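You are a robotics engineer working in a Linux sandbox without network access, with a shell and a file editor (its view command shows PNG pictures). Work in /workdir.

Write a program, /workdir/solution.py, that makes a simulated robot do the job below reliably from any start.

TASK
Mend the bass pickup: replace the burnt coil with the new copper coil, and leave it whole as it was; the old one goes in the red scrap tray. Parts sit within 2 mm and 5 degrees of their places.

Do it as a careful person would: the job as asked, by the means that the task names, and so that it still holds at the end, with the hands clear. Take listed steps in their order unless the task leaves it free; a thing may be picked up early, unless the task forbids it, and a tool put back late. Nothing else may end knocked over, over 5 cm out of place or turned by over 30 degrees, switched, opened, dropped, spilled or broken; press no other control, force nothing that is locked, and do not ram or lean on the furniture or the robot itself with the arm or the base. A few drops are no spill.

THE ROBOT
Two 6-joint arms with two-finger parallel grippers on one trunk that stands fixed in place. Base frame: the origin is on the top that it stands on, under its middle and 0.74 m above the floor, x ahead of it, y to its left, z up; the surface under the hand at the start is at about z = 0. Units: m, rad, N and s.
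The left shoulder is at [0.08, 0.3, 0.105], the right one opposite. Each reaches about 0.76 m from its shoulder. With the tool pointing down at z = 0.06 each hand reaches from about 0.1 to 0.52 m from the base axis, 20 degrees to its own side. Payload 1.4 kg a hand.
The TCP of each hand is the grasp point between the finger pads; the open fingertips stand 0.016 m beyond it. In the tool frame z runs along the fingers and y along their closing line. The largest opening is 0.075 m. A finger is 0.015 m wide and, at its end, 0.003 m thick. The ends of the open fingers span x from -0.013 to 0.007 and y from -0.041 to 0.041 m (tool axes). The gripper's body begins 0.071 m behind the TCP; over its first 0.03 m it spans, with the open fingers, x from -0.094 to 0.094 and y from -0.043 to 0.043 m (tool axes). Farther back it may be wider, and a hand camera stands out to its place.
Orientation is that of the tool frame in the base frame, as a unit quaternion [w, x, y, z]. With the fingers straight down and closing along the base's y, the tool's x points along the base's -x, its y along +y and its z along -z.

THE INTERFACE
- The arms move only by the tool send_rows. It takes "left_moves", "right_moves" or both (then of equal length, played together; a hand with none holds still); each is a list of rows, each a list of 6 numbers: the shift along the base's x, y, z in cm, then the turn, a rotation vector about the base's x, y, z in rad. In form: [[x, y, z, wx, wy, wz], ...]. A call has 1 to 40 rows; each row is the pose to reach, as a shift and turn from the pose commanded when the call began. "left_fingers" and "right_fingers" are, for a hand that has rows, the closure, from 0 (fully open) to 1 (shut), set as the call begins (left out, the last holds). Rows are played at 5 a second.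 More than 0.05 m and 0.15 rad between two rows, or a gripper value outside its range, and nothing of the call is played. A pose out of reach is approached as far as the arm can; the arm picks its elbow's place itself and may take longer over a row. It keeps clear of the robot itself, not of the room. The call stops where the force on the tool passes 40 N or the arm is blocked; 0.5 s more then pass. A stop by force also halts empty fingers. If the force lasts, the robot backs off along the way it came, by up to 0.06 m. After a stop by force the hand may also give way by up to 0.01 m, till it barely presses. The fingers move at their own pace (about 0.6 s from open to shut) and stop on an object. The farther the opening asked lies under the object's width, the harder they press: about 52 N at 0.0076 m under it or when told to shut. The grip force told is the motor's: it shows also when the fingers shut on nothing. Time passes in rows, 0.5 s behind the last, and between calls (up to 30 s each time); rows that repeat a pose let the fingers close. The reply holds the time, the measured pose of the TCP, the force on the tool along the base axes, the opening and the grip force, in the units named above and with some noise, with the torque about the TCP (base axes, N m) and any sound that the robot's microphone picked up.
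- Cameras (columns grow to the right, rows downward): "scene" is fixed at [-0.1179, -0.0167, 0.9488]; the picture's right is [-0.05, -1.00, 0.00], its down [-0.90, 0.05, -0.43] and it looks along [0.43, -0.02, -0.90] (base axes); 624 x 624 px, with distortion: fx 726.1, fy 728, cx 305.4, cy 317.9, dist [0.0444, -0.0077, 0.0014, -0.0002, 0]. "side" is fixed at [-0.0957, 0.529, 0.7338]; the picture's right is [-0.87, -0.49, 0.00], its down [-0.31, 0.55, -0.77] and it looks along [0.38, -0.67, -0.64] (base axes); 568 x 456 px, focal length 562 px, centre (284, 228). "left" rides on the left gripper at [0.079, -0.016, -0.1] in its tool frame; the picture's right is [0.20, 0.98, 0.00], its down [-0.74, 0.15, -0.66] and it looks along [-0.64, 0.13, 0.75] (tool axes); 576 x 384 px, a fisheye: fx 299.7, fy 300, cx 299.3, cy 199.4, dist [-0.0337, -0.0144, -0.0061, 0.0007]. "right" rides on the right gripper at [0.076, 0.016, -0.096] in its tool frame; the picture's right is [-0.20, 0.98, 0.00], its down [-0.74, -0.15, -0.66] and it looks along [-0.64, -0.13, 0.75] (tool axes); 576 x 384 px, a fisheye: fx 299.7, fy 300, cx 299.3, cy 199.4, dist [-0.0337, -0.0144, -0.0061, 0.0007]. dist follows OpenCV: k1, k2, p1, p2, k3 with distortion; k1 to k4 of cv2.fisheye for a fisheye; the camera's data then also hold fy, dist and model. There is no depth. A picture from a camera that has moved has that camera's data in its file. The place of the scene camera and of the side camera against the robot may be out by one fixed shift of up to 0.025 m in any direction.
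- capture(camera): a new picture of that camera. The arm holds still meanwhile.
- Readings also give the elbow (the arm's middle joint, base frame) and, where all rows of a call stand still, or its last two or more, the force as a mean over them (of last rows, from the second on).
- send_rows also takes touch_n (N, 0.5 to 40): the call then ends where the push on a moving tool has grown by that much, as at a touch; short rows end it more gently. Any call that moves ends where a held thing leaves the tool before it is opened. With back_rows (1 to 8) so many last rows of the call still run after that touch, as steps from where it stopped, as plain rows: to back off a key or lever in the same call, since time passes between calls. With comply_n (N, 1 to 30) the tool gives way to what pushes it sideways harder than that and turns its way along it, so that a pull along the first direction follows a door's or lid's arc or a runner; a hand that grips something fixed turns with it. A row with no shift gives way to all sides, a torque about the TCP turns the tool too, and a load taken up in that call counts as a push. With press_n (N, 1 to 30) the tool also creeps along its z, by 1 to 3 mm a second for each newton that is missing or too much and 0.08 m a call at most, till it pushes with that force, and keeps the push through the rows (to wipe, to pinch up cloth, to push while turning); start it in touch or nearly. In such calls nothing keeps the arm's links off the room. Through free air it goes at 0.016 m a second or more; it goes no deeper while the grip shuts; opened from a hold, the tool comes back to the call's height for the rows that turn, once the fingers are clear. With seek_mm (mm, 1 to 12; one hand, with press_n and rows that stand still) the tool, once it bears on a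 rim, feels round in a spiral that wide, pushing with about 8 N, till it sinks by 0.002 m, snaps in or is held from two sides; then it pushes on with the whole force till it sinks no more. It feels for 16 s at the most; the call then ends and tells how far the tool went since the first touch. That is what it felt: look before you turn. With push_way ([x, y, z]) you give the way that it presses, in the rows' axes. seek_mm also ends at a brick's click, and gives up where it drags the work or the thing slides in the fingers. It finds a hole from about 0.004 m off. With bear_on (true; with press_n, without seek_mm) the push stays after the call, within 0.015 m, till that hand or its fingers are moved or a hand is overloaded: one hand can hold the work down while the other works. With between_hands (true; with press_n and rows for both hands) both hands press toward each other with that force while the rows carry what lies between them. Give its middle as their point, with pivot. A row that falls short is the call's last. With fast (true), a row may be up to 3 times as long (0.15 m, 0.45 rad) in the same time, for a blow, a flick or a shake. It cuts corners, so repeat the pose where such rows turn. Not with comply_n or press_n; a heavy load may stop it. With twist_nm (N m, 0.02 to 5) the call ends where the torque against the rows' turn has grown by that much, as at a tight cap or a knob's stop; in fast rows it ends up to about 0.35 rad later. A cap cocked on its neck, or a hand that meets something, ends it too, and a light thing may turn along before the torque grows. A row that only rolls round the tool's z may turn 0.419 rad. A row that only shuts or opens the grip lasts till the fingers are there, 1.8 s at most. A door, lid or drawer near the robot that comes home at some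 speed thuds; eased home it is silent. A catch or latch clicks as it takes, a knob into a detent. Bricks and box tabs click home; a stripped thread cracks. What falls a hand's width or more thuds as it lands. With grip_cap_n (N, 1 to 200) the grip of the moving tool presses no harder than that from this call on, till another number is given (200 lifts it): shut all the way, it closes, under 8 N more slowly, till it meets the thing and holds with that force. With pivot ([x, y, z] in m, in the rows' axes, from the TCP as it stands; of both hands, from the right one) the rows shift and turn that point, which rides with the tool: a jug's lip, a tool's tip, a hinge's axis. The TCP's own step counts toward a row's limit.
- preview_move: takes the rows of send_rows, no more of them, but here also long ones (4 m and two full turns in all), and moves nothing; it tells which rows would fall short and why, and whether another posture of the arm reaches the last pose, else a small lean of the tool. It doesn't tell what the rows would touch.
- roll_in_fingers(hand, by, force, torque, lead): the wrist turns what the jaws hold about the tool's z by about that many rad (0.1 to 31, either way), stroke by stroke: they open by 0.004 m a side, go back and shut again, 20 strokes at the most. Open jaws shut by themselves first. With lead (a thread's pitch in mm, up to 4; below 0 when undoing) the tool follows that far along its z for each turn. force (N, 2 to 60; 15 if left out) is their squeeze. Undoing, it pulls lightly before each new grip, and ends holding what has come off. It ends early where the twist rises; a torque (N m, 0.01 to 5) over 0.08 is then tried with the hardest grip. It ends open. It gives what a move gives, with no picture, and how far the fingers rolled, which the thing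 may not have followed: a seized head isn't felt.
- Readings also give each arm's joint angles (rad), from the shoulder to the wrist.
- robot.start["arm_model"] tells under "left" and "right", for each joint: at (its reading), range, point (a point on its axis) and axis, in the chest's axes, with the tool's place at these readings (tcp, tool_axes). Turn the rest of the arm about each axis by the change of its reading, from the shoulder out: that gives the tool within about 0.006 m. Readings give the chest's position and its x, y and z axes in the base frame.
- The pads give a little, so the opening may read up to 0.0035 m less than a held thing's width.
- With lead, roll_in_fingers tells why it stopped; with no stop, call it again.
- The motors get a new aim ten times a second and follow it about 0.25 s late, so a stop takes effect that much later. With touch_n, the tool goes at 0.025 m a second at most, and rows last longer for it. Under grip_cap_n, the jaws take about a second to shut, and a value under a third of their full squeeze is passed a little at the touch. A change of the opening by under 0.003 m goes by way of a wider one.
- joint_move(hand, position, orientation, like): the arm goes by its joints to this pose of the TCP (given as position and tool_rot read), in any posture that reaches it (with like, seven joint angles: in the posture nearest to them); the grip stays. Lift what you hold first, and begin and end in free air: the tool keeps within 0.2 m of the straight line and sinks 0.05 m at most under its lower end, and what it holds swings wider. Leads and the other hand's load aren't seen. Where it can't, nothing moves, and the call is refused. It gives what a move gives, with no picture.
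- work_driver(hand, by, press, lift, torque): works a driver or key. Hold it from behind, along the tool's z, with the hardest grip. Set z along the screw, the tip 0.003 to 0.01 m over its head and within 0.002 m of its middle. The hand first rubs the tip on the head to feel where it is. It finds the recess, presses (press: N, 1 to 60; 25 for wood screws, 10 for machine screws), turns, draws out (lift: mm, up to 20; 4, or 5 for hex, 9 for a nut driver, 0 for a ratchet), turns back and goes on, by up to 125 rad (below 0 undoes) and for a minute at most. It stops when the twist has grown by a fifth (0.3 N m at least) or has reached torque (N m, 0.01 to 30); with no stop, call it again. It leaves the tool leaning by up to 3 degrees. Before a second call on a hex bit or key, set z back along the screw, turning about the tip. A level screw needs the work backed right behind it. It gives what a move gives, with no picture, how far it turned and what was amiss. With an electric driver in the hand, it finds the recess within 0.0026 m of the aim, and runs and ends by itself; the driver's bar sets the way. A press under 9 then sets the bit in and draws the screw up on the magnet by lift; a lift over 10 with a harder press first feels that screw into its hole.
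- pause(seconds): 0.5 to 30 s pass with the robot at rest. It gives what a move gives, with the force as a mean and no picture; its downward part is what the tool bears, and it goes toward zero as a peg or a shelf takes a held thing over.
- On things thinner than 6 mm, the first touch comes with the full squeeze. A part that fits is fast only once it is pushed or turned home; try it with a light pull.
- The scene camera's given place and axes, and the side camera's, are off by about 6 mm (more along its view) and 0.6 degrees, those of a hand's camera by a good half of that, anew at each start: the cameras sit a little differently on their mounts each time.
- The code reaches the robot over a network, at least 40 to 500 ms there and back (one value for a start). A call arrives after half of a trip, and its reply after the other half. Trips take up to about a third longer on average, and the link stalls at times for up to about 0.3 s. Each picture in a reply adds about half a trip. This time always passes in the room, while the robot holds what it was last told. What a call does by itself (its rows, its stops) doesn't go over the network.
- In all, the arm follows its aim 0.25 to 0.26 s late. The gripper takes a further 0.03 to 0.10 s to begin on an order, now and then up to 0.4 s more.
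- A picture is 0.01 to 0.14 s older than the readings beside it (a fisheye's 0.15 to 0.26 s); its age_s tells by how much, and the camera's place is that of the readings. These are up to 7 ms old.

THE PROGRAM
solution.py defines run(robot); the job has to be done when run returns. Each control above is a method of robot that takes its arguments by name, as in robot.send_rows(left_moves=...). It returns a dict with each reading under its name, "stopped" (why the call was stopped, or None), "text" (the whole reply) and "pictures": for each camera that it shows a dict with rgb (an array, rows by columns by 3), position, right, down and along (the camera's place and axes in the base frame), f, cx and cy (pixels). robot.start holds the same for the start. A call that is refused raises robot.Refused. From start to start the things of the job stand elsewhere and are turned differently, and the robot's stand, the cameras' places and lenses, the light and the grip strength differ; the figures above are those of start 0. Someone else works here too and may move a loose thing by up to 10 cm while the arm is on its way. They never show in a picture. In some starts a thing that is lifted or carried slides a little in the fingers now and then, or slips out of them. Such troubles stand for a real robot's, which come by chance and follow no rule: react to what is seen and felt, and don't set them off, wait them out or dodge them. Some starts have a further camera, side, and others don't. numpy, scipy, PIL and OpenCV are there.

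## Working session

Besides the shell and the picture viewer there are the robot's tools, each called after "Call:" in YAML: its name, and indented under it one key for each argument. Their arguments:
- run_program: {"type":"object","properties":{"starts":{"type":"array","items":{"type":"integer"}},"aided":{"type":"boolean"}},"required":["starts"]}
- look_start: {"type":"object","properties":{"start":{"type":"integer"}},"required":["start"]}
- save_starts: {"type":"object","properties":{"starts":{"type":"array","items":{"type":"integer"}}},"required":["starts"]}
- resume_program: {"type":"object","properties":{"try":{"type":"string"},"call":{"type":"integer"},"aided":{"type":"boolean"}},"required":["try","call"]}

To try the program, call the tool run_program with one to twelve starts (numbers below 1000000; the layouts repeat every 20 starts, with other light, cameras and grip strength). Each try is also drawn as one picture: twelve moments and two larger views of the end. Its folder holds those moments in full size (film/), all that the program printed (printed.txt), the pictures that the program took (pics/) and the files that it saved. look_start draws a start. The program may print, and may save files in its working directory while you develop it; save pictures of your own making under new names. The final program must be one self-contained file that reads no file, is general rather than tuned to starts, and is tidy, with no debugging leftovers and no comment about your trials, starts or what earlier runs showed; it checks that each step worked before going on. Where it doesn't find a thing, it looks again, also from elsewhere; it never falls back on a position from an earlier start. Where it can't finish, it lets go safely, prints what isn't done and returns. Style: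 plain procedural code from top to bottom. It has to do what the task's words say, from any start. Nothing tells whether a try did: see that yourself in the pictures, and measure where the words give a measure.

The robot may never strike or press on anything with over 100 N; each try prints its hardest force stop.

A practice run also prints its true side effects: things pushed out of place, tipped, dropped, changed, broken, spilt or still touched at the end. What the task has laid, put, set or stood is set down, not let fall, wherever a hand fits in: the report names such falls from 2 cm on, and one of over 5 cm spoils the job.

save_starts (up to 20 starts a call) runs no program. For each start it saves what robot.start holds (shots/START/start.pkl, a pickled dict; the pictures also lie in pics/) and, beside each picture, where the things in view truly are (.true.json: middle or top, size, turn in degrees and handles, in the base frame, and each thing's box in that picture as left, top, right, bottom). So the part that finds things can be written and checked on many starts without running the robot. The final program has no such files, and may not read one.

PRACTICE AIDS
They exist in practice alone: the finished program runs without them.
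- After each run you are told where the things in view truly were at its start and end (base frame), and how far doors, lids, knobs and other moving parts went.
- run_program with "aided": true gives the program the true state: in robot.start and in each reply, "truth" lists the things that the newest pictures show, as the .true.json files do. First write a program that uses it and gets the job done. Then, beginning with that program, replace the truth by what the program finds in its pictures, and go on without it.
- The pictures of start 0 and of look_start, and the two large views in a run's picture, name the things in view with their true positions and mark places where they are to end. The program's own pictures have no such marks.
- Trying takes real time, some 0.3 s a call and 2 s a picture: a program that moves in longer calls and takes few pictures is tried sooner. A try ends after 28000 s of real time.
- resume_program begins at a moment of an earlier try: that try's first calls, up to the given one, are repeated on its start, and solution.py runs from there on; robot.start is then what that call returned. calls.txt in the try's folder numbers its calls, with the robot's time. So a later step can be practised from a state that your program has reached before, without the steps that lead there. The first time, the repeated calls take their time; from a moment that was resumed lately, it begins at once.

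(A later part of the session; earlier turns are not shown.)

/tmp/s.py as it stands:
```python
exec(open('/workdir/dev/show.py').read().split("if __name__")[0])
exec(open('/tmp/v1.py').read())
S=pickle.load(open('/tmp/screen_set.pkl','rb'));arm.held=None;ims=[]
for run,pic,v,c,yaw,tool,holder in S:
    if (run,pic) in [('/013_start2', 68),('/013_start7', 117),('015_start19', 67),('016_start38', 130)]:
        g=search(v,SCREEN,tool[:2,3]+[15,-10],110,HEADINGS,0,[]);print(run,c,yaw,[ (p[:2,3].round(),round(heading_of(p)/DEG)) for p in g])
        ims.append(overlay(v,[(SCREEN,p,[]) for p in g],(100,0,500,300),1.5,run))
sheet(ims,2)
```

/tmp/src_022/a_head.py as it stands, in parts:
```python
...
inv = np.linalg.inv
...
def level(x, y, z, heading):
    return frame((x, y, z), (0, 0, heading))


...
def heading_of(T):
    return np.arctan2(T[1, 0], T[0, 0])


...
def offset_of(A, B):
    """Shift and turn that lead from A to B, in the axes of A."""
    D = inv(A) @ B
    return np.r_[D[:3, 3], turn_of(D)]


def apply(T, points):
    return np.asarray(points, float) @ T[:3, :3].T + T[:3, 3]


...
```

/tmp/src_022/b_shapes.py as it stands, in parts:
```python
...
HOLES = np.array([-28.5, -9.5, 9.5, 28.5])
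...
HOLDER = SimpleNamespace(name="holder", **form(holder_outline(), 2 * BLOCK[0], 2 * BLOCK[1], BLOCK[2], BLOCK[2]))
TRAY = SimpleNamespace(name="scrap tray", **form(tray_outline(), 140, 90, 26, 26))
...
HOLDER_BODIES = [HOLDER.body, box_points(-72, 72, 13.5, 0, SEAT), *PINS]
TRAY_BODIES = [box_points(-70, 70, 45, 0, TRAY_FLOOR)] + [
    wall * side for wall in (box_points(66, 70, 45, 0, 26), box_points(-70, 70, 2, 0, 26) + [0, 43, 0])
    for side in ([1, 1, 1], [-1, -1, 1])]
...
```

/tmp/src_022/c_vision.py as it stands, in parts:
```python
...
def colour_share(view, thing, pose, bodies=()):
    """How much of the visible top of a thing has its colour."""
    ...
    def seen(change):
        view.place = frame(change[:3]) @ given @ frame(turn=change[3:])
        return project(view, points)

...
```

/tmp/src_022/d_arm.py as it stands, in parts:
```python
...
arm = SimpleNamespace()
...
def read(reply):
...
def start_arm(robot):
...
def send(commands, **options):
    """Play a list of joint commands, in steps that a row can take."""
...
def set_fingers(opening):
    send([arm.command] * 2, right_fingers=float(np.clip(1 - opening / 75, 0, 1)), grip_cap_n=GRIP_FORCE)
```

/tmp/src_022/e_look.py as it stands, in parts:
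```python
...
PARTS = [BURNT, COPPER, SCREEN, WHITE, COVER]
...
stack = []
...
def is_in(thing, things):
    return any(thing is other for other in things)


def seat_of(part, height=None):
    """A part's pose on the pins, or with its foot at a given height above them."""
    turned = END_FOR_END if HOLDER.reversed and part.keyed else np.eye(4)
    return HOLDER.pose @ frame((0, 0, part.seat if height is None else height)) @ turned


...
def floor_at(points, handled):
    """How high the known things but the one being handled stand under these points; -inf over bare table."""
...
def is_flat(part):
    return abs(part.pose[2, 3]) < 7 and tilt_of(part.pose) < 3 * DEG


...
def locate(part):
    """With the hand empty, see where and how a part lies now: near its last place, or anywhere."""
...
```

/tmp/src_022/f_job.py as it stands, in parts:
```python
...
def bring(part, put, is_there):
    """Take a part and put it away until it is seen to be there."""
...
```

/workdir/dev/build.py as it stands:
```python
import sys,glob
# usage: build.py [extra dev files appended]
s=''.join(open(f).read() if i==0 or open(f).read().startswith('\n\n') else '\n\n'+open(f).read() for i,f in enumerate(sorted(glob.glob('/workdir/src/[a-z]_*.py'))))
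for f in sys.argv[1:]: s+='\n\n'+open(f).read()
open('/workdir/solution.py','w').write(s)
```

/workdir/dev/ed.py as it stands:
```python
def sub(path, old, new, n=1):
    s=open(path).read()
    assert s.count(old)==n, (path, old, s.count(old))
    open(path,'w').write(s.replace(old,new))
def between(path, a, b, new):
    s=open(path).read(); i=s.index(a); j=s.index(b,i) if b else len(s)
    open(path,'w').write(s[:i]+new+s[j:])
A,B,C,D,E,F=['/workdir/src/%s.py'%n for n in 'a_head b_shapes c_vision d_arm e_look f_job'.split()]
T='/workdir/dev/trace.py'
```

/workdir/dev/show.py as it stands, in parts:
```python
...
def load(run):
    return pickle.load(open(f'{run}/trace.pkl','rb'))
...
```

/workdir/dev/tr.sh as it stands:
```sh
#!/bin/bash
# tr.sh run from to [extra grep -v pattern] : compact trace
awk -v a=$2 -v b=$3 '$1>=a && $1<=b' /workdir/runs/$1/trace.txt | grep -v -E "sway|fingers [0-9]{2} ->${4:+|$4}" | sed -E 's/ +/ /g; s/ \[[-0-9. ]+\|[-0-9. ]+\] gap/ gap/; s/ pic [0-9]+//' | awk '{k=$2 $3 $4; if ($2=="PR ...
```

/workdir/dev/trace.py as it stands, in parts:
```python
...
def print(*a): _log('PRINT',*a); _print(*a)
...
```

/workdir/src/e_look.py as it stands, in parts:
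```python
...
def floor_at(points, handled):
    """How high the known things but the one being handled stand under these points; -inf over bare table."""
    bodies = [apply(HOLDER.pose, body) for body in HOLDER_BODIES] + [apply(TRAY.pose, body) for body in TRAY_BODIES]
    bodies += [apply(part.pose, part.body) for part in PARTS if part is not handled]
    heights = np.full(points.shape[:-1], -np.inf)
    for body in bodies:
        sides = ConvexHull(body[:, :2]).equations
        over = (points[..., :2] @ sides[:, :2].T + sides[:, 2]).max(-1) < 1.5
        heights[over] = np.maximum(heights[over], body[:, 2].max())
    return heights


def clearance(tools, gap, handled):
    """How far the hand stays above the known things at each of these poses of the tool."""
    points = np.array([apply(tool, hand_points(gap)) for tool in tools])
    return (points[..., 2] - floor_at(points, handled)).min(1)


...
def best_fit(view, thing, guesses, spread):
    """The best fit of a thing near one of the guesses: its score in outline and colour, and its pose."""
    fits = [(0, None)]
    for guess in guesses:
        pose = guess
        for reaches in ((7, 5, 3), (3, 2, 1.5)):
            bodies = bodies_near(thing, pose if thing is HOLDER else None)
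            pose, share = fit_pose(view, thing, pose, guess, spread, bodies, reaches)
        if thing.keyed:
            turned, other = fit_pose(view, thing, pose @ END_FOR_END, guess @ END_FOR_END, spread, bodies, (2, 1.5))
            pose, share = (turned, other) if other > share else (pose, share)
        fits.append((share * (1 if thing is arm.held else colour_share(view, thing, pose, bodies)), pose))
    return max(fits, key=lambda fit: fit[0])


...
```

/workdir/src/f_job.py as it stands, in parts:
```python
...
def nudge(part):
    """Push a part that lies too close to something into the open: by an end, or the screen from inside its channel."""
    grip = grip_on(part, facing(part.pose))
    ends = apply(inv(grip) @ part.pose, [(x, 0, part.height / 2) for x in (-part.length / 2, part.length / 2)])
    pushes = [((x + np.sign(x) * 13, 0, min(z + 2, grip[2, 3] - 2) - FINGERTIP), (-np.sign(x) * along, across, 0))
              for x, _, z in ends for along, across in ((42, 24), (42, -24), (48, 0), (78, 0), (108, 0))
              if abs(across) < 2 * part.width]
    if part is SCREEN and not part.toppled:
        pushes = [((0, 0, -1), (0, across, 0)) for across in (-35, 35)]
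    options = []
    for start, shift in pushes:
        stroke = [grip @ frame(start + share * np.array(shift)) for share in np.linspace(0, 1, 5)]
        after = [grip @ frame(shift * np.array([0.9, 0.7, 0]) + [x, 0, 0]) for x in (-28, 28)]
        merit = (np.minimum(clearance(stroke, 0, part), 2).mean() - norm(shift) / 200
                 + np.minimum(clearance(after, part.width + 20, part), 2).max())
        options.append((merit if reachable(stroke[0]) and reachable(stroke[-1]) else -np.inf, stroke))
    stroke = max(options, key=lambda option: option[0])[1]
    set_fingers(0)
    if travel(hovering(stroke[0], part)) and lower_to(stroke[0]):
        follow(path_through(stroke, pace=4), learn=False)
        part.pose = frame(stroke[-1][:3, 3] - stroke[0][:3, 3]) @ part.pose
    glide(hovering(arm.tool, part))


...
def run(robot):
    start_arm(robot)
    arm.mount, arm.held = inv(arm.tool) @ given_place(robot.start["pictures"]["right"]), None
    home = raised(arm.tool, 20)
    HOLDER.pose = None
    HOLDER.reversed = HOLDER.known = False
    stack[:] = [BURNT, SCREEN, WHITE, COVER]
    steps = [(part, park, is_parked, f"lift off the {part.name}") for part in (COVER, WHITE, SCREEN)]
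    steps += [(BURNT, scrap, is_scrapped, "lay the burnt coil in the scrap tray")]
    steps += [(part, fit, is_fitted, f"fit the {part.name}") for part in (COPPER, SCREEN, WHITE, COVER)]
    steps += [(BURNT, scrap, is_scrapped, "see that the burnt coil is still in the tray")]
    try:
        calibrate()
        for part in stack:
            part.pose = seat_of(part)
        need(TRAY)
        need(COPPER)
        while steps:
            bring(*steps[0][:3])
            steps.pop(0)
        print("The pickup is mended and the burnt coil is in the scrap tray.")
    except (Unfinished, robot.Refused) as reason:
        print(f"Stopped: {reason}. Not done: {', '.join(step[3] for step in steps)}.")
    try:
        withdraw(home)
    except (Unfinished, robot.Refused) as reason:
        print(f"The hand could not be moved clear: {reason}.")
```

View /tmp/a.png

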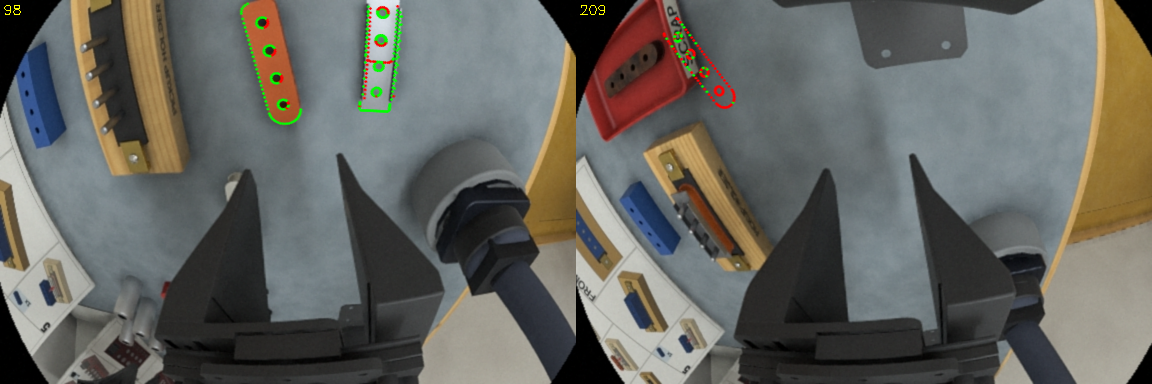

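```bash
cd /workdir && python3 - <<'E'
exec(open('dev/ed.py').read())
sub(E,'''    bodies = [apply(HOLDER.pose, body) for body in HOLDER_BODIES] + [apply(TRAY.pose, body) for body in TRAY_BODIES]
    bodies += [apply(part.pose, part.body) for part in PARTS if part is not handled]
''','''    things = [(HOLDER, HOLDER_BODIES), (TRAY, TRAY_BODIES)] + [(part, [part.body]) for part in PARTS if part is not handled]
    bodies = [apply(thing.pose, body) for thing, shape in things if thing.pose is not None for body in shape]
''')
sub(E,'''def clearance(''','''def collides(thing, pose):
    """Whether a loose part at this pose would lie inside another known thing, which is then what was seen."""
    if not is_in(thing, PARTS) or is_in(thing, [arm.held, *stack]):
        return False
    points = apply(pose, [(x, 0, 4.5) for x in HOLES])
    return (floor_at(points, thing) > points[:, 2]).sum() > 1


def clearance(''')
sub(E,'''        fits.append((share * (1 if thing is arm.held else colour_share(view, thing, pose, bodies)), pose))
''','''        if not collides(thing, pose):
            fits.append((share * (1 if thing is arm.held else colour_share(view, thing, pose, bodies)), pose))
''')
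sub(F,'''    HOLDER.pose = None
''','''    for thing in (HOLDER, TRAY, *PARTS):
        thing.pose = None
''')
E
export OMP_NUM_THREADS=1 OPENBLAS_NUM_THREADS=1; (python3 dev/nearby_eval.py pos 0 > /tmp/pos2.txt 2>&1 & python3 dev/nearby_eval.py pos 1 > /tmp/pos3.txt 2>&1; wait); cat /tmp/pos2.txt /tmp/pos3.txt | grep -v " ok att"; grep steel /tmp/pos[23].txt
```

```text
019_36 71 steel z53 t31 | 0:26 1:80 0a:51 1a:86 | FALSE att1 t0 e78 7s
019_41 198 steel z11 t90 | 0:12 1:38 0a:19 1a:54 | none  5s
21 cases
016_21 80 cover z13 t90 | 0:23 1:21 2:14 0a:50 1a:81 2a:42 | none  11s
21 cases
/tmp/pos2.txt:017_25 293 steel z27 t9 | 0:20 1:35 0a:76 1a:77 | ok att0 t6 e12 7s
/tmp/pos2.txt:019_36 71 steel z53 t31 | 0:26 1:80 0a:51 1a:86 | FALSE att1 t0 e78 7s
/tmp/pos2.txt:019_36 174 steel z11 t90 | 0:24 1:92 0a:54 1a:98 | ok att1 t0 e11 6s
/tmp/pos2.txt:019_41 198 steel z11 t90 | 0:12 1:38 0a:19 1a:54 | none  5s
/tmp/pos3.txt:017_25 200 steel z33 t90 | 0:18 1:40 0a:36 1a:88 | ok att1 t3 e13 7s
/tmp/pos3.txt:017_25 320 steel z11 t90 | 0:25 1:85 0a:21 1a:95 | ok att1 t14 e15 7s
/tmp/pos3.txt:019_36 99 steel z11 t90 | 0:22 1:89 0a:60 1a:97 | ok att1 t0 e10 6s
/tmp/pos3.txt:021_50 67 steel z22 t25 | 0:24 1:89 0a:73 1a:62 | ok att0 t25 e14 5s
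```

```bash
cd /workdir && cp /tmp/src_022/e_look.py /tmp/src_022/f_job.py src/ && python3 - <<'E'
exec(open('dev/ed.py').read())
sub(E,'''def clearance(''','''def is_occupied(thing, pose):
    """Whether another loose part lies where this one seems to be, so that it is the other that was seen."""
    loose = [part for part in PARTS if not is_in(part, [arm.held, *stack])]
    return is_in(thing, loose) and any((np.abs(offset_of(other.pose, pose)[:3]) < [65, 6, 6]).all()
                                       for other in loose if other is not thing)


def clearance(''')
sub(E,'''        fits.append((share * (1 if thing is arm.held else colour_share(view, thing, pose, bodies)), pose))
''','''        if not is_occupied(thing, pose):
            fits.append((share * (1 if thing is arm.held else colour_share(view, thing, pose, bodies)), pose))
''')
E
grep -n "\.pose = \|\.pose, " src/*.py | grep -v HOLDER | cut -c1-170
```

```text
src/e_look.py:48:    bodies += [apply(part.pose, part.body) for part in PARTS if part is not handled]
src/e_look.py:60:    return is_in(thing, loose) and any((np.abs(offset_of(other.pose, pose)[:3]) < [65, 6, 6]).all()
src/e_look.py:132:        arm.held.pose, arm.held = arm.tool @ arm.grip, None
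src/e_look.py:206:                thing.pose = pose
src/e_look.py:290:        part.pose = pose
src/e_look.py:297:    travel(overlooking(part.pose, 95))
src/e_look.py:323:        _, attitude, part.pose = max(fits, key=lambda fit: fit[0])
src/e_look.py:333:        part.pose = recognise(view, part, [seat_of(part)], ON_PINS, 0.5) if see_holder(view) else None
src/f_job.py:68:    ends = apply(inv(grip) @ part.pose, [(x, 0, part.height / 2) for x in (-part.length / 2, part.length / 2)])
src/f_job.py:85:        part.pose = frame(stroke[-1][:3, 3] - stroke[0][:3, 3]) @ part.pose
src/f_job.py:102:    part.pose = aligned(seat_of(part), seen)
src/f_job.py:115:        moved = offset_of(way, aligned(part.pose, way))
src/f_job.py:120:    room = roomy_grip(part, grip_on(part, aligned(part.pose, way), lean))
src/f_job.py:158:    part.pose, arm.held = held_pose(), None
src/f_job.py:210:                part.pose, arm.held = spot, None
src/f_job.py:234:    travel(overlooking(part.pose, 88, 90 * DEG))
src/f_job.py:256:        if not travel(overlooking(TRAY.pose, 64)):
src/f_job.py:258:        last, seen = TRAY.pose, sight(look(), TRAY, TRAY.pose[:2, 3], 110, least=0.5)
src/f_job.py:262:        TRAY.pose = seen
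src/f_job.py:331:    corners = apply(inv(TRAY.pose) @ part.pose, part.body)
src/f_job.py:387:            part.pose = seat_of(part)
```

```bash
cd /workdir && awk '$1>=122 && $1<=140' runs/022_start61/trace.txt | sed -E 's/ +/ /g' | cut -c1-190; awk '$1>=112 && $1<=120' runs/022_start74/trace.txt | sed -E 's/ +/ /g'| cut -c1-190; echo; grep -c "slide_down False" runs/01[89]*/trace.txt runs/022*/trace.txt | grep -v ":0"
```

```text
122 see holder pic 122 (259.3 -122.1 0.5 h-90.7 t0.1) 92/100 
122 see copper coil pic 122 (259.7 -122.6 54.8 h-90.9 t0.2) rel[0.49 0.54 54.30 | 0.0 -0.1 -0.3] grip[-0.36 0.06 -18.28 | -0.1 0.7 -0.0] true [269, -116, 61] -90.0 1
122 < line_up True
122 > slide_down copper coil
123 sway [0.57 0.29 3.97 | 0.0 0.1 0.1] F [-0.2, 1.6, 1.6]
124 sway [0.72 0.18 5.46 | 0.6 0.5 -0.1] F [-1.4, -2.2, 0.3]
125 sway [1.00 0.38 12.13 | 0.7 0.6 -0.1] F [-1.2, 0.4, 6.4]
126 sway [1.14 0.48 13.78 | 1.0 0.7 -0.0] F [-1.7, -0.7, 6.1]
126 < slide_down False
127 move (259.0 -122.3 75.8 h-90.7 t0.7) [1.57 -1.09 0.71 | 0.3 0.2 0.1] gap 20.0 t 274
128 move (259.0 -122.3 75.8 h-90.7 t0.7) [0.97 -1.18 0.46 | 0.1 0.0 0.1] gap 20.0 t 276
128 > line_up 55.0
129 see holder pic 129 (259.0 -121.5 -0.6 h-90.7 t0.1) 93/100 
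129 see copper coil pic 129 (257.9 -123.3 58.5 h-90.6 t0.3) rel[1.73 -0.86 59.02 | 0.1 -0.3 0.1] grip[-0.10 0.02 -17.78 | -0.1 0.5 -0.0] true [268, -117, 65] -90.0 1
130 sway [1.18 0.32 0.40 | 0.0 -0.2 0.1] F [0.3, 1.2, -0.5]
131 sway [0.01 -0.78 -0.04 | -0.1 0.1 -0.1] F [-0.3, -0.5, -1.4]
132 sway [-0.69 0.04 0.34 | 0.2 0.1 0.2] F [0.4, -0.7, -0.4]
133 see holder pic 133 (259.3 -121.7 0.3 h-90.6 t0.1) 91/100 
133 see copper coil pic 133 (258.9 -120.8 54.7 h-90.5 t0.4) rel[-0.90 -0.29 54.49 | 0.1 0.3 0.1] grip[-0.12 0.03 -17.82 | -0.1 0.5 -0.0] true [268, -115, 61] -90.0 1
134 sway [-0.34 0.05 -0.63 | -0.2 -0.1 -0.1] F [0.6, -0.4, -1.1]
135 sway [-0.34 -0.03 -0.24 | -0.0 -0.1 -0.0] F [0.6, 1.2, -0.9]
136 see holder pic 136 (259.2 -121.8 0.5 h-90.6 t0.1) 91/100 
136 see copper coil pic 136 (259.2 -121.6 55.2 h-90.6 t0.2) rel[-0.26 0.09 54.70 | 0.0 -0.2 -0.0] grip[0.05 0.01 -17.60 | -0.1 0.4 -0.1] true [269, -115, 61] -90.0 1
136 < line_up True
136 > slide_down copper coil
137 sway [0.46 0.35 1.51 | 0.2 0.3 -0.1] F [0.5, -0.3, -0.4]
138 sway [-0.23 0.74 2.89 | 0.3 0.5 -0.1] F [0.5, 0.9, -0.2]
139 sway [0.81 0.27 0.45 | 0.1 0.3 -0.1] F [-0.8, -1.6, -1.5]
140 sway [0.18 0.24 1.87 | 0.0 0.1 -0.1] F [-0.3, 0.3, -0.7]
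140 < slide_down True
112 see holder pic 112 (272.2 -117.6 0.4 h-90.2 t0.1) 92/100 
112 see copper coil pic 112 (272.2 -117.1 55.4 h-90.1 t0.2) rel[-0.62 0.17 54.93 | 0.1 -0.1 0.1] grip[-1.18 0.17 -18.32 | -0.2 1.1 0.2] true [269, -116, 62] -90.0 1
113 sway [0.14 0.54 -0.58 | -0.2 -0.1 0.3] F [1.9, 1.1, 0.0]
114 sway [0.24 -1.14 0.12 | -0.0 0.1 -0.2] F [0.3, 0.2, 0.3]
115 sway [-0.06 -0.24 0.54 | 0.2 0.0 0.1] F [0.0, 0.4, -0.2]
115 < line_up True
115 > slide_down copper coil
116 sway [0.05 -0.17 3.63 | 0.1 0.3 0.1] F [0.1, -1.0, 0.1]
117 sway [-0.13 0.03 5.34 | 0.5 0.3 0.1] F [0.8, -0.9, 3.6]
118 sway [1.11 0.44 11.92 | 0.8 0.6 -0.1] F [-0.4, 1.8, 6.0]
119 sway [1.04 0.44 13.43 | 0.9 0.4 -0.1] F [-1.3, -0.2, 7.7]
119 < slide_down False
120 move (271.8 -118.5 75.8 h-90.4 t1.1) [0.24 -0.33 0.62 | 0.3 0.3 -0.0] gap 20.3 t 256

runs/018_start58/trace.txt:1
runs/019_start36/trace.txt:8
runs/019_start41/trace.txt:4
runs/022_start61/trace.txt:1
runs/022_start74/trace.txt:1
```

Call:
save_starts:
  starts: [25,36,41]

```text
shots/25: start.pkl, pics/000_scene.true.json, pics/000_right.true.json, pics/000_left.true.json, pics/000_side.true.json
shots/36: start.pkl, pics/000_scene.true.json, pics/000_right.true.json, pics/000_left.true.json, pics/000_side.true.json
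shots/41: start.pkl, pics/000_scene.true.json, pics/000_right.true.json, pics/000_left.true.json, pics/000_side.true.json
```

```bash
cd /workdir && W=150 dev/tr.sh 019_start36 66 101 "PREVIEW|None" | head -60; tail -1 runs/019_start36/trace.txt; sed -n '192,197p' runs/019_start41/calls.txt | cut -c1-120
```

```text
 66 fingers 0 -> 20.6
 67 STOPPED stopped in row 5 (right hand): the held thing left the tool; the commanded pose is now the measured one
 67 move (308.9 -162.3 77.6 h-90.1 t0.0) gap 0.0 t 127
 67 PRINT The steel screen is not in the fingers.
 68 > locate steel screen
 69 see holder (309.3 -164.3 -0.0 h-90.3 t0.1) 96/100 
 69 see steel screen (309.4 -164.5 36.5 h-90.0 t0.5) 32/96 rel[0.18 0.16 36.54 | 0.1 -0.5 0.3] true [321, -165, 53] -90.0 31
 69 see steel screen (308.4 -160.5 55.8 h-90.0 t1.3) 47/84 rel[-3.85 -0.82 55.78 | -0.3 1.3 0.3] true [321, -165, 53] -90.0 31
 70 move (308.6 -187.9 95.0 h-90.5 t0.0) gap 42.0 t 130
 71 see holder (309.2 -164.6 0.1 h-90.3 t0.2) 97/100 
 71 see steel screen (309.5 -165.1 36.2 h-89.9 t0.4) 34/95 rel[0.41 0.30 36.08 | 0.1 -0.6 0.5] true [321, -165, 53] -90.0 31
 71 see steel screen (308.8 -160.8 56.0 h-90.7 t1.1) 48/88 rel[-3.93 -0.37 55.86 | 0.3 -1.2 -0.4] true [321, -165, 53] -90.0 31
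 71 see steel screen (314.5 -101.1 0.4 h92.2 t0.1) 46/87 36/99 35/99 true [321, -165, 53] -90.0 31
 71 see steel screen* (399.3 -168.6 -0.7 h88.8 t0.1) 73/98 65/98 69/89 true [321, -165, 53] -90.0 31
 71 see steel screen (310.9 -161.6 41.2 h89.6 t28.8) 62/100 54/100 52/100 rel[-3.10 1.68 41.05 | -28.9 -1.2 -0.4] true [321, -165, 53] -90.0 31
 71 see steel screen* (299.4 -151.1 9.9 h89.3 t17.0) 87/99 86/93 79/100 true [321, -165, 53] -90.0 31
 71 > take steel screen
 73 move (310.7 -186.6 95.0 h-90.4 t0.0) gap 42.0 t 146
 74 see steel screen (310.9 -161.3 42.6 h89.8 t29.2) 63/100 rel[-3.37 1.73 42.40 | -29.3 -1.7 -0.3] true [321, -165, 53] -90.0 31
 74 see white coil (418.3 -159.8 -1.1 h-91.0 t0.2) 90/78/100 true [427, -161, 7] -91.0 0
 74 see cover (206.1 -165.5 -0.1 h-90.0 t0.4) 95/100 true [215, -167, 14] -90.0 0
 74 > choose_grip steel screen
 75 < choose_grip (array([[ -0. , 0.87, 0.49, 310
 76 move (312.6 -161.2 85.1 h-90.2 t0.0) gap 42.0 t 148
 77 see steel screen (310.0 -161.4 43.2 h89.9 t29.4) 62/100 rel[-3.30 0.86 43.03 | -29.5 -0.0 0.2] true [321, -165, 53] -90.0 31
 78 move (311.7 -161.4 71.7 h-90.1 t0.0) gap 42.0 t 150
 79 move (311.7 -161.4 61.0 h-90.1 t0.0) gap 42.0 t 151
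 80 fingers 0 -> 9.9
 80 PRINT The steel screen is not in the fingers.
 81 > locate steel screen
 82 see holder (309.1 -163.6 -0.2 h-90.1 t0.2) 86/74 
 82 see holder (309.1 -163.6 -0.2 h-90.2 t0.2) 86/74 86/74 86/74 
 83 move (310.0 -186.4 95.0 h-90.1 t0.0) gap 41.8 t 162
 84 see holder (309.6 -162.9 -1.0 h-90.3 t0.4) 67/66 
 84 see holder (309.7 -165.0 0.2 h-90.3 t0.2) 86/75 86/75 67/66 
 84 see steel screen (341.3 -145.3 0.3 h88.8 t0.1) 38/100 38/99 34/89 true [345, -164, 26] -91.0 0
 84 see steel screen* (399.9 -168.7 -0.6 h88.9 t0.2) 70/98 64/91 65/83 true [345, -164, 26] -91.0 0
 84 see steel screen (335.9 -163.1 21.0 h88.9 t2.3) 87/100 87/100 87/100 true [345, -164, 26] -91.0 0
 84 see steel screen* (400.4 -172.5 -2.6 h83.7 t8.3) 73/100 72/98 70/95 true [345, -164, 26] -91.0 0
 84 > take steel screen
 86 move (335.5 -188.1 95.0 h-91.1 t0.0) gap 41.8 t 177
 87 see steel screen (335.4 -163.2 20.2 h88.9 t1.1) 85/98 true [345, -164, 26] -91.0 0
 87 see white coil (417.6 -161.8 -1.5 h-91.0 t0.2) 89/78/100 true [427, -161, 7] -91.0 0
 87 see cover (205.4 -166.9 -0.4 h-90.2 t0.4) 95/100 true [215, -167, 14] -90.0 0
 87 > choose_grip steel screen
 88 < choose_grip (array([[ -0.02, 1. , 0.02, 335
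 89 move (335.5 -163.3 74.2 h-91.1 t0.0) gap 41.8 t 179
 90 see steel screen (335.7 -161.0 20.3 h89.0 t0.9) 92/97 true [345, -164, 26] -91.0 0
 90 > nudge steel screen
 91 fingers 0 -> 0.0
 92 move (335.7 -161.0 74.2 h-91.0 t0.0) gap 0.0 t 185
 93 move (335.7 -161.0 39.6 h-91.0 t0.0) gap 0.0 t 187
 95 move (371.0 -160.0 64.0 h-90.9 t0.2) gap 0.0 t 192
 96 > locate steel screen
 98 move (370.3 -186.6 95.0 h-91.0 t0.0) gap 41.4 t 196
 99 see steel screen (421.3 -174.6 0.9 h86.9 t0.2) 38/90 33/97 34/90 true [364, -162, 11] -90.0 90
 99 see steel screen* (354.5 -166.9 0.1 h89.7 t0.0) 88/99 81/96 72/93 true [364, -162, 11] -90.0 90
 99 > stand_up steel screen [ 335.92 -163.09 20.97]
 99 > top_direction steel screen [ 335.92 -163.09 20.97]
 99 < top_direction [ 18.55 -3.79 -20.84]
566 offsets [ 0.    3.16  8.2  35.26 -1.25 16.45] play [ 4.78 25.77 10.97  9.39 12.32 12.78] mount [ 79.85  18.9  -99.39]
192 378.9 s send_rows
193 380.5 s send_rows
194 385.0 s send_rows
195 386.4 s send_rows
196 386.6 s capture
197 389.5 s send_rows
```

```bash
cd /workdir && python3 - <<'E'
exec(open('dev/ed.py').read())
sub(F,'''        pushes = [((0, 0, -1), (0, across, 0)) for across in (-35, 35)]
''','''        pushes = [((0, 0, -1), (0, side * (35 if is_flat(part) else 12), 0)) for side in (1, -1)]
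''')
open('dev/mkresume.py','w').write('''# mkresume.py run call partname [goal] -> dev/resume.py : wrapper that restores the program's state at that call
import sys,pickle,base64,re,numpy as np
run,call,name=sys.argv[1],int(sys.argv[2]),sys.argv[3]; goal=sys.argv[4] if len(sys.argv)>4 else 'park,is_parked'
F=[f for f in pickle.load(open(f'/workdir/runs/{run}/trace.pkl','rb')) if f['pic'][0]<=call and f['pic'][1]=='right']
s=pickle.load(open('/workdir/shots/%s/start.pkl'%run.split('start')[1],'rb'))
last=open(f'/workdir/runs/{run}/trace.txt').read().strip().split('\\n')[-1]
off,play,_=[[float(x)/1000 for x in g.split()] for g in re.findall(r'\\[([^\\]]*)\\]',last)]
f=F[-1]; poses={}
for g in F:
    if g['pose'] is not None and not g['toppled'] and g['pose'][2,3]<12: poses[g['thing']]=g['pose'].tolist()
st=dict(model={'right':s['arm_model']['right']},chest=list(s['chest position']),off=off,play=play,mount=(np.linalg.inv(f['tool'])@f['place']).tolist(),holder=f['holder'].tolist(),poses=poses,stack=[n for n in f['stack'] if n!=name])
open('/workdir/dev/resume.py','w').write(f"""
_ST={st!r}
def _run(robot):
    robot.start=dict(robot.start); robot.start['arm_model']=_ST['model']; robot.start['chest position']=_ST['chest']
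    start_arm(robot); arm.offsets=np.array(_ST['off']); arm.play=np.array(_ST['play']); arm.mount=np.array(_ST['mount']); arm.held=None
    read(robot.start); send([arm.joints])
    HOLDER.pose=np.array(_ST['holder']); HOLDER.reversed=False; HOLDER.known=True
    stack[:]=[p for n in _ST['stack'] for p in PARTS if p.name==n]
    for p in PARTS+[TRAY]: p.pose=seat_of(p) if is_in(p,stack) or p.name not in _ST['poses'] else np.array(_ST['poses'][p.name])
    part=[p for p in PARTS if p.name=={name!r}][0]
    origin=part.pose; part.pose=level(*arm.tool[:2,3],0,heading_of(arm.tool))
    set_fingers(part.width+20); locate(part); bring(part,{goal}); print('done')
""")
''')
E
python3 dev/mkresume.py 019_start36 89 "steel screen" && python3 dev/build.py dev/trace.py dev/resume.py && python3 -c "import solution"
```

```text
(no output)
```

Call:
resume_program:
  try: "019_start36"
  call: 89
  aided: true

```text
start 36: the program ran to its end; ended at 275 s after 54 calls; force stops 0; side effects: none; picture: runs/024_start36/film.png
truly, at the start (base frame, m): copper coil middle [0.148, -0.08, 0.006], turned -112.0 degrees; white taped coil middle [0.319, -0.165, 0.044], turned -90.0 degrees; blue pickup cover middle [0.319, -0.165, 0.039], turned -90.0 degrees; scrap top [0.334, -0.325, 0.004], turned 0.0 degrees; valve shield middle [0.429, 0.225, 0.03], turned -90.0 degrees; red scrap tray middle [0.334, -0.325, 0.013], turned 0.0 degrees; green pilot jewel middle [0.369, 0.225, 0.009], turned -90.0 degrees; valve shield middle [0.489, 0.225, 0.03], turned -90.0 degrees; valve shield middle [0.429, 0.169, 0.03], turned -90.0 degrees; pointer knob middle [0.309, 0.225, 0.008], turned -100.0 degrees; amplifier chassis middle [0.334, 0.45, 0.063], turned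 -90.0 degrees; pointer knob middle [0.309, 0.169, 0.008], turned -145.0 degrees; pointer knob middle [0.249, 0.225, 0.008], turned -70.0 degrees; valve shield middle [0.429, 0.113, 0.03], turned -90.0 degrees; red patch plug middle [0.36, -0.472, 0.007], turned -90.0 degrees; red fuse cap middle [0.369, 0.113, 0.01], turned -90.0 degrees
truly, at the end (base frame, m): copper coil middle [0.148, -0.08, 0.006], turned -112.0 degrees; steel screen middle [0.239, -0.039, 0.004], turned -92.0 degrees; white taped coil middle [0.427, -0.161, 0.007], turned -91.0 degrees; blue pickup cover middle [0.215, -0.167, 0.014], turned -90.0 degrees; burnt coil middle [0.319, -0.165, 0.031], turned -90.0 degrees; scrap top [0.334, -0.325, 0.004], turned 0.0 degrees; valve shield middle [0.429, 0.225, 0.03], turned -90.0 degrees; green pilot jewel middle [0.369, 0.225, 0.009], turned -90.0 degrees; pointer knob middle [0.249, 0.113, 0.008], turned -40.0 degrees; valve shield middle [0.489, 0.225, 0.03], turned -90.0 degrees; valve shield middle [0.429, 0.169, 0.03], turned -90.0 degrees; pointer knob middle [0.309, 0.113, 0.008], turned -60.0 degrees; pointer knob middle [0.309, 0.225, 0.008], turned -100.0 degrees; amplifier chassis middle [0.334, 0.45, 0.063], turned -90.0 degrees; red fuse cap middle [0.369, 0.113, 0.01], turned -90.0 degrees; pointer knob middle [0.309, 0.169, 0.008], turned -145.0 degrees
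done
```

```bash
cd /workdir && W=160 dev/tr.sh 024_start36 0 60 "PREVIEW|None|see (white|cover|holder)"
```

```text
 2 > locate steel screen
 4 move (333.7 -185.9 95.0 h-91.1 t0.0) gap 41.8 t 184
 5 see steel screen (337.1 -145.4 -0.0 h88.7 t0.2) 37/95 31/97 37/81 true [345, -164, 26] -91.0 0
 5 see steel screen* (400.1 -166.6 -0.1 h89.1 t0.0) 58/99 56/98 53/91 true [345, -164, 26] -91.0 0
 5 see steel screen (335.3 -163.9 21.6 h88.8 t1.1) 86/96 86/96 86/96 true [345, -164, 26] -91.0 0
 5 see steel screen* (400.3 -180.2 -7.4 h82.9 t15.9) 81/96 79/96 80/94 true [345, -164, 26] -91.0 0
 5 > bring steel screen park is_parked
 5 > take steel screen
 7 move (334.8 -188.9 95.0 h-91.2 t0.0) gap 41.8 t 196
 8 see steel screen (335.5 -163.1 21.5 h88.8 t0.7) 85/97 true [345, -164, 26] -91.0 0
 8 > choose_grip steel screen
 9 < choose_grip (array([[ -0.02, 1. , 0.01, 335
 10 move (335.6 -163.1 74.2 h-91.2 t0.0) gap 41.8 t 199
 11 see steel screen (335.0 -160.8 20.4 h89.1 t0.7) 90/98 true [345, -164, 26] -91.0 0
 11 > nudge steel screen
 12 fingers 0 -> 0.0
 13 move (335.1 -160.8 74.2 h-90.9 t0.0) gap 0.0 t 205
 14 move (335.1 -160.8 39.7 h-90.9 t0.0) gap 0.0 t 207
 16 move (338.7 -164.9 73.5 h-91.1 t1.9) gap 0.0 t 210
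 17 > locate steel screen
 18 see steel screen* (348.5 -160.1 19.4 h87.6 t1.2) 48/85 true [348, -164, 26] -91.0 0
 19 move (346.6 -186.0 95.0 h-90.9 t0.0) gap 41.4 t 214
 20 see steel screen (346.3 -162.5 19.1 h88.9 t1.8) 45/77 true [348, -164, 26] -91.0 0
 20 see steel screen* (344.8 -158.0 19.3 h88.8 t2.5) 55/89 true [348, -164, 26] -91.0 0
 20 see steel screen (424.8 -135.1 0.5 h89.7 t0.2) 47/96 42/95 38/95 true [348, -164, 26] -91.0 0
 20 see steel screen* (332.4 -171.5 -0.2 h88.7 t0.1) 64/92 56/97 57/94 true [348, -164, 26] -91.0 0
 20 see steel screen (339.8 -163.1 20.7 h88.8 t1.5) 86/95 86/95 86/95 true [348, -164, 26] -91.0 0
 20 see steel screen* (393.2 -174.4 2.1 h88.7 t25.2) 86/94 74/91 73/92 true [348, -164, 26] -91.0 0
 20 > take steel screen
 22 move (339.3 -188.1 95.0 h-91.2 t0.0) gap 41.4 t 224
 23 see steel screen (339.3 -160.9 20.7 h88.8 t0.9) 87/96 true [348, -164, 26] -91.0 0
 23 > choose_grip steel screen
 24 < choose_grip (array([[ -0.02, 1. , 0.01, 339
 25 move (339.4 -161.0 74.2 h-91.2 t0.0) gap 41.4 t 227
 26 see steel screen (338.8 -161.2 20.3 h89.1 t0.5) 92/98 true [348, -164, 26] -91.0 0
 26 > nudge steel screen
 27 fingers 0 -> 0.0
 28 move (338.8 -161.2 74.2 h-90.9 t0.0) gap 0.0 t 232
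 29 move (338.8 -161.2 39.6 h-90.9 t0.0) gap 0.0 t 235
 31 move (345.1 -163.5 73.8 h-90.9 t1.1) gap 0.0 t 238
 32 > locate steel screen
 33 see steel screen (350.4 -164.1 21.9 h89.8 t0.5) 40/74 true [353, -165, 26] -91.0 0
 33 see steel screen* (348.0 -160.2 18.5 h88.2 t0.6) 57/92 true [353, -165, 26] -91.0 0
 34 move (350.4 -186.4 95.0 h-90.9 t0.0) gap 41.6 t 242
 35 see steel screen (350.5 -161.6 15.8 h89.6 t4.9) 40/76 true [353, -165, 26] -91.0 0
 35 see steel screen* (349.2 -163.3 24.2 h89.0 t3.9) 50/86 true [353, -165, 26] -91.0 0
 35 see steel screen (343.8 -157.1 0.7 h88.2 t0.2) 42/95 42/95 42/81 true [353, -165, 26] -91.0 0
 35 see steel screen* (336.3 -162.1 0.2 h88.3 t0.0) 56/97 59/91 54/90 true [353, -165, 26] -91.0 0
 35 see steel screen (343.4 -164.2 21.7 h88.5 t1.6) 82/94 82/94 82/94 true [353, -165, 26] -91.0 0
 35 see steel screen* (336.3 -172.6 13.9 h88.2 t11.0) 69/98 75/87 73/87 true [353, -165, 26] -91.0 0
 35 > take steel screen
 37 move (342.8 -189.2 95.0 h-91.5 t0.0) gap 41.6 t 251
 38 see steel screen (343.7 -162.8 21.0 h88.5 t0.5) 87/97 true [353, -165, 26] -91.0 0
 38 > choose_grip steel screen
 39 < choose_grip (array([[ -0.03, 1. , -0. , 343
 40 move (343.7 -162.8 74.2 h-91.5 t0.0) gap 41.6 t 254
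 41 see steel screen (343.0 -161.4 20.1 h88.7 t0.8) 91/98 true [353, -165, 26] -91.0 0
 43 move (344.5 -161.5 49.1 h-91.3 t0.0) gap 30.7 t 258
 44 move (344.5 -161.5 38.4 h-91.3 t0.0) gap 30.7 t 259
 45 fingers 0 -> 21.4
 46 move (344.5 -161.5 71.9 h-91.3 t0.0) gap 21.4 t 263
 47 see steel screen (344.4 -162.9 50.4 h88.2 t0.5) grip[-0.12 -0.04 -18.38 | -0.1 -0.1 -0.4] true [354, -166, 55] -92.0 16
 47 see steel screen (344.3 -163.1 50.6 h88.3 t1.0) grip[0.02 -0.18 -18.08 | -0.1 -0.7 -0.3] true [354, -166, 55] -92.0 16
 47 > park view
 47 > set_down (230.2 -35.0 0.0 h88.3 t0.0)
 48 move (230.4 -35.2 30.1 h-91.4 t0.7) gap 21.4 t 268
 49 see steel screen (229.0 -34.3 10.1 h88.4 t0.7) grip[-0.26 -0.12 -18.26 | -0.1 0.0 -0.2] true [241, -39, 13] -91.0 16
 49 see steel screen (229.1 -33.8 9.4 h88.5 t0.6) grip[-0.79 0.00 -19.03 | -0.1 -0.1 -0.0] true [241, -39, 13] -91.0 16
 50 move (230.2 -35.8 17.0 h-91.7 t0.1) gap 21.4 t 270
 53 move (231.1 -36.0 44.1 h-91.8 t0.4) gap 41.4 t 274
 53 < set_down True
 53 > locate steel screen
 54 see steel screen (230.0 -36.2 0.9 h88.0 t0.3) 79/98 true [239, -39, 4] -92.0 0
 54 see steel screen* (232.8 -35.7 2.1 h87.9 t0.3) 51/95 true [239, -39, 4] -92.0 0
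 54 PRINT done
 54 offsets [ 0. 3.16 8.2 35.26 -1.25 16.45] play [ 4.71 21.86 10.72 9. 12.32 12.71] mount [ 79.85 18.9 -99.39]
```

```bash
cd /workdir && python3 dev/mkresume.py 019_start36 98 "steel screen" && python3 dev/build.py dev/trace.py dev/resume.py
```

```text
(no output)
```

Call:
resume_program:
  try: "019_start36"
  call: 98
  aided: true

```text
start 36: the program ran to its end; ended at 342 s after 73 calls; force stops 0; side effects: none; picture: runs/025_start36/film.png
truly, at the start (base frame, m): copper coil middle [0.148, -0.08, 0.006], turned -112.0 degrees; white taped coil middle [0.319, -0.165, 0.044], turned -90.0 degrees; blue pickup cover middle [0.319, -0.165, 0.039], turned -90.0 degrees; scrap top [0.334, -0.325, 0.004], turned 0.0 degrees; valve shield middle [0.429, 0.225, 0.03], turned -90.0 degrees; red scrap tray middle [0.334, -0.325, 0.013], turned 0.0 degrees; green pilot jewel middle [0.369, 0.225, 0.009], turned -90.0 degrees; valve shield middle [0.489, 0.225, 0.03], turned -90.0 degrees; valve shield middle [0.429, 0.169, 0.03], turned -90.0 degrees; pointer knob middle [0.309, 0.225, 0.008], turned -100.0 degrees; amplifier chassis middle [0.334, 0.45, 0.063], turned -90.0 degrees; pointer knob middle [0.309, 0.169, 0.008], turned -145.0 degrees; pointer knob middle [0.249, 0.225, 0.008], turned -70.0 degrees; valve shield middle [0.429, 0.113, 0.03], turned -90.0 degrees; red patch plug middle [0.36, -0.472, 0.007], turned -90.0 degrees; red fuse cap middle [0.369, 0.113, 0.01], turned -90.0 degrees
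truly, at the end (base frame, m): copper coil middle [0.148, -0.08, 0.006], turned -112.0 degrees; steel screen middle [0.247, -0.029, 0.004], turned -62.0 degrees; white taped coil middle [0.427, -0.161, 0.007], turned -91.0 degrees; blue pickup cover middle [0.215, -0.167, 0.014], turned -90.0 degrees; burnt coil middle [0.319, -0.165, 0.031], turned -90.0 degrees; scrap top [0.334, -0.325, 0.004], turned 0.0 degrees; valve shield middle [0.429, 0.225, 0.03], turned -90.0 degrees; green pilot jewel middle [0.369, 0.225, 0.009], turned -90.0 degrees; valve shield middle [0.489, 0.225, 0.03], turned -90.0 degrees; valve shield middle [0.429, 0.169, 0.03], turned -90.0 degrees; pointer knob middle [0.309, 0.225, 0.008], turned -100.0 degrees; pointer knob middle [0.249, 0.113, 0.008], turned -40.0 degrees; amplifier chassis middle [0.334, 0.45, 0.063], turned -90.0 degrees; pointer knob middle [0.309, 0.113, 0.008], turned -60.0 degrees; pointer knob middle [0.309, 0.169, 0.008], turned -145.0 degrees; pointer knob middle [0.249, 0.225, 0.008], turned -70.0 degrees
done
```

```bash
cd /workdir && W=160 dev/tr.sh 025_start36 0 160 "PREVIEW|None|see (white|cover|holder)|choose_grip" | head -70
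```

```text
 2 > locate steel screen
 4 move (372.6 -209.5 95.0 h-91.3 t0.0) gap 41.4 t 201
 5 see steel screen* (354.7 -276.5 0.1 h179.8 t0.0) 64/95 56/86 50/88 true [364, -162, 11] -90.0 90
 5 see steel screen (421.0 -158.5 6.8 h89.5 t2.8) 66/92 65/92 38/95 true [364, -162, 11] -90.0 90
 5 see steel screen* (354.5 -285.5 2.5 h179.5 t23.5) 67/94 64/97 63/94 true [364, -162, 11] -90.0 90
 5 > bring steel screen park is_parked
 5 > locate steel screen
 6 see steel screen (421.2 -158.1 7.1 h89.4 t2.8) 63/92 true [364, -162, 11] -90.0 90
 6 > take steel screen
 8 move (421.0 -183.1 95.0 h-90.6 t0.0) gap 41.4 t 211
 9 see steel screen (418.8 -156.6 6.5 h89.2 t2.5) 43/86 true [364, -162, 11] -90.0 90
 11 move (421.1 -158.2 50.1 h-90.6 t0.0) gap 41.4 t 214
 12 see steel screen (418.4 -157.7 8.9 h89.3 t6.0) 60/97 true [364, -162, 11] -90.0 90
 12 see steel screen (534.2 -115.3 -0.0 h90.3 t0.2) 32/98 39/73 29/78 true [364, -162, 11] -90.0 90
 12 > locate steel screen
 13 see steel screen* (420.2 -158.6 7.1 h89.4 t2.8) 46/89 true [364, -162, 11] -90.0 90
 14 move (421.0 -183.1 95.0 h-90.6 t0.0) gap 41.4 t 218
 15 see steel screen (419.1 -160.1 7.9 h89.3 t2.8) 49/90 true [364, -162, 11] -90.0 90
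 15 see steel screen* (423.0 -159.3 7.2 h89.1 t2.8) 51/79 true [364, -162, 11] -90.0 90
 15 see steel screen (353.5 -157.6 0.7 h84.3 t0.2) 40/76 34/70 true [364, -162, 11] -90.0 90
 15 see steel screen* (355.5 -161.9 0.8 h89.8 t0.1) 93/93 81/88 66/93 true [364, -162, 11] -90.0 90
 15 see steel screen (419.1 -158.8 5.5 h90.1 t19.1) 56/90 54/90 32/90 true [364, -162, 11] -90.0 90
 15 see steel screen* (347.2 -163.2 1.1 h90.5 t21.9) 98/94 98/94 98/94 true [364, -162, 11] -90.0 90
 15 > stand_up steel screen [ 421.22 -158.11 7.11]
 15 > top_direction steel screen [ 421.22 -158.11 7.11]
 15 < top_direction [-65.71 -3.78 -6.31]
 15 > take steel screen
 17 move (355.4 -186.9 95.0 h-90.2 t0.0) gap 26.7 t 227
 18 see steel screen* (354.5 -162.8 0.9 h90.0 t0.1) 91/95 true [364, -162, 11] -90.0 90
 20 move (354.5 -162.8 58.6 h-90.0 t0.0) gap 26.7 t 230
 21 see steel screen* (353.8 -163.5 1.6 h90.1 t0.3) 83/93 true [364, -162, 11] -90.0 90
 21 > nudge steel screen
 22 fingers 0 -> 0.0
 23 move (353.9 -219.6 55.0 h-89.9 t0.0) gap 0.0 t 235
 24 move (353.9 -219.6 26.3 h-89.9 t0.0) gap 0.0 t 237
 26 move (353.5 -146.1 57.9 h-90.0 t0.7) gap 0.0 t 244
 27 > locate steel screen
 29 move (353.7 -110.5 95.0 h-89.9 t0.0) gap 27.1 t 248
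 30 see steel screen* (360.0 -92.2 -0.2 h85.2 t0.1) 92/94 80/96 77/83 true [371, -95, 11] -95.0 90
 30 see steel screen (417.5 -158.3 9.8 h91.4 t43.5) 63/86 63/86 62/86 true [371, -95, 11] -95.0 90
 30 see steel screen* (359.7 -94.0 -0.5 h84.9 t3.3) 97/97 97/97 96/97 true [371, -95, 11] -95.0 90
 30 > stand_up steel screen [ 421.22 -158.11 7.11]
 30 > top_direction steel screen [ 421.22 -158.11 7.11]
 30 < top_direction [-61.24 65.93 -7.35]
 30 > take steel screen
 32 move (357.9 -117.1 95.0 h-94.8 t0.0) gap 27.1 t 256
 33 see steel screen* (361.6 -94.9 0.0 h84.9 t0.0) 87/92 true [371, -95, 11] -95.0 90
 35 move (361.6 -94.9 57.7 h-95.1 t0.0) gap 27.1 t 259
 36 see steel screen* (360.6 -94.0 0.3 h85.1 t0.1) 77/95 true [371, -95, 11] -95.0 90
 38 move (363.6 -94.3 44.0 h-94.9 t0.0) gap 23.1 t 262
 39 move (363.6 -94.3 29.3 h-94.9 t0.0) gap 23.1 t 263
 42 fingers 0 -> 6.3
 43 move (363.6 -94.3 68.0 h-94.9 t0.0) gap 6.3 t 275
 44 see steel screen* (361.1 -95.0 34.6 h84.8 t1.6) grip[-0.90 -0.23 -29.27 | 0.1 -0.9 -0.1] true [372, -97, 44] -95.0 88
 44 > park view roll_upright
 44 > roll_upright view
 47 move (272.3 2.8 39.4 h118.2 t17.2) gap 6.3 t 284
 48 move (272.3 2.8 27.4 h118.2 t17.2) gap 6.3 t 285
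 50 move (272.3 2.8 52.4 h118.2 t17.2) gap 27.3 t 289
 51 move (286.6 -19.5 95.0 h-61.6 t0.0) gap 27.3 t 298
 51 < roll_upright True
 51 > locate steel screen
 53 move (286.6 -19.5 95.0 h-61.6 t0.0) gap 27.3 t 300
 54 see steel screen* (280.8 8.7 0.5 h118.4 t0.1) 88/97 73/92 72/91 true [290, 3, 11] 119.0 90
 54 see steel screen (283.1 9.0 -0.4 h119.1 t25.1) 40/90 42/81 39/79 true [290, 3, 11] 119.0 90
 54 see steel screen* (284.2 1.7 3.3 h116.8 t9.7) 89/99 90/97 89/97 true [290, 3, 11] 119.0 90
 54 > stand_up steel screen [ 421.22 -158.11 7.11]
 54 > top_direction steel screen [ 421.22 -158.11 7.11]
 54 < top_direction [-140.45 166.82 -6.64]
 54 > take steel screen
```

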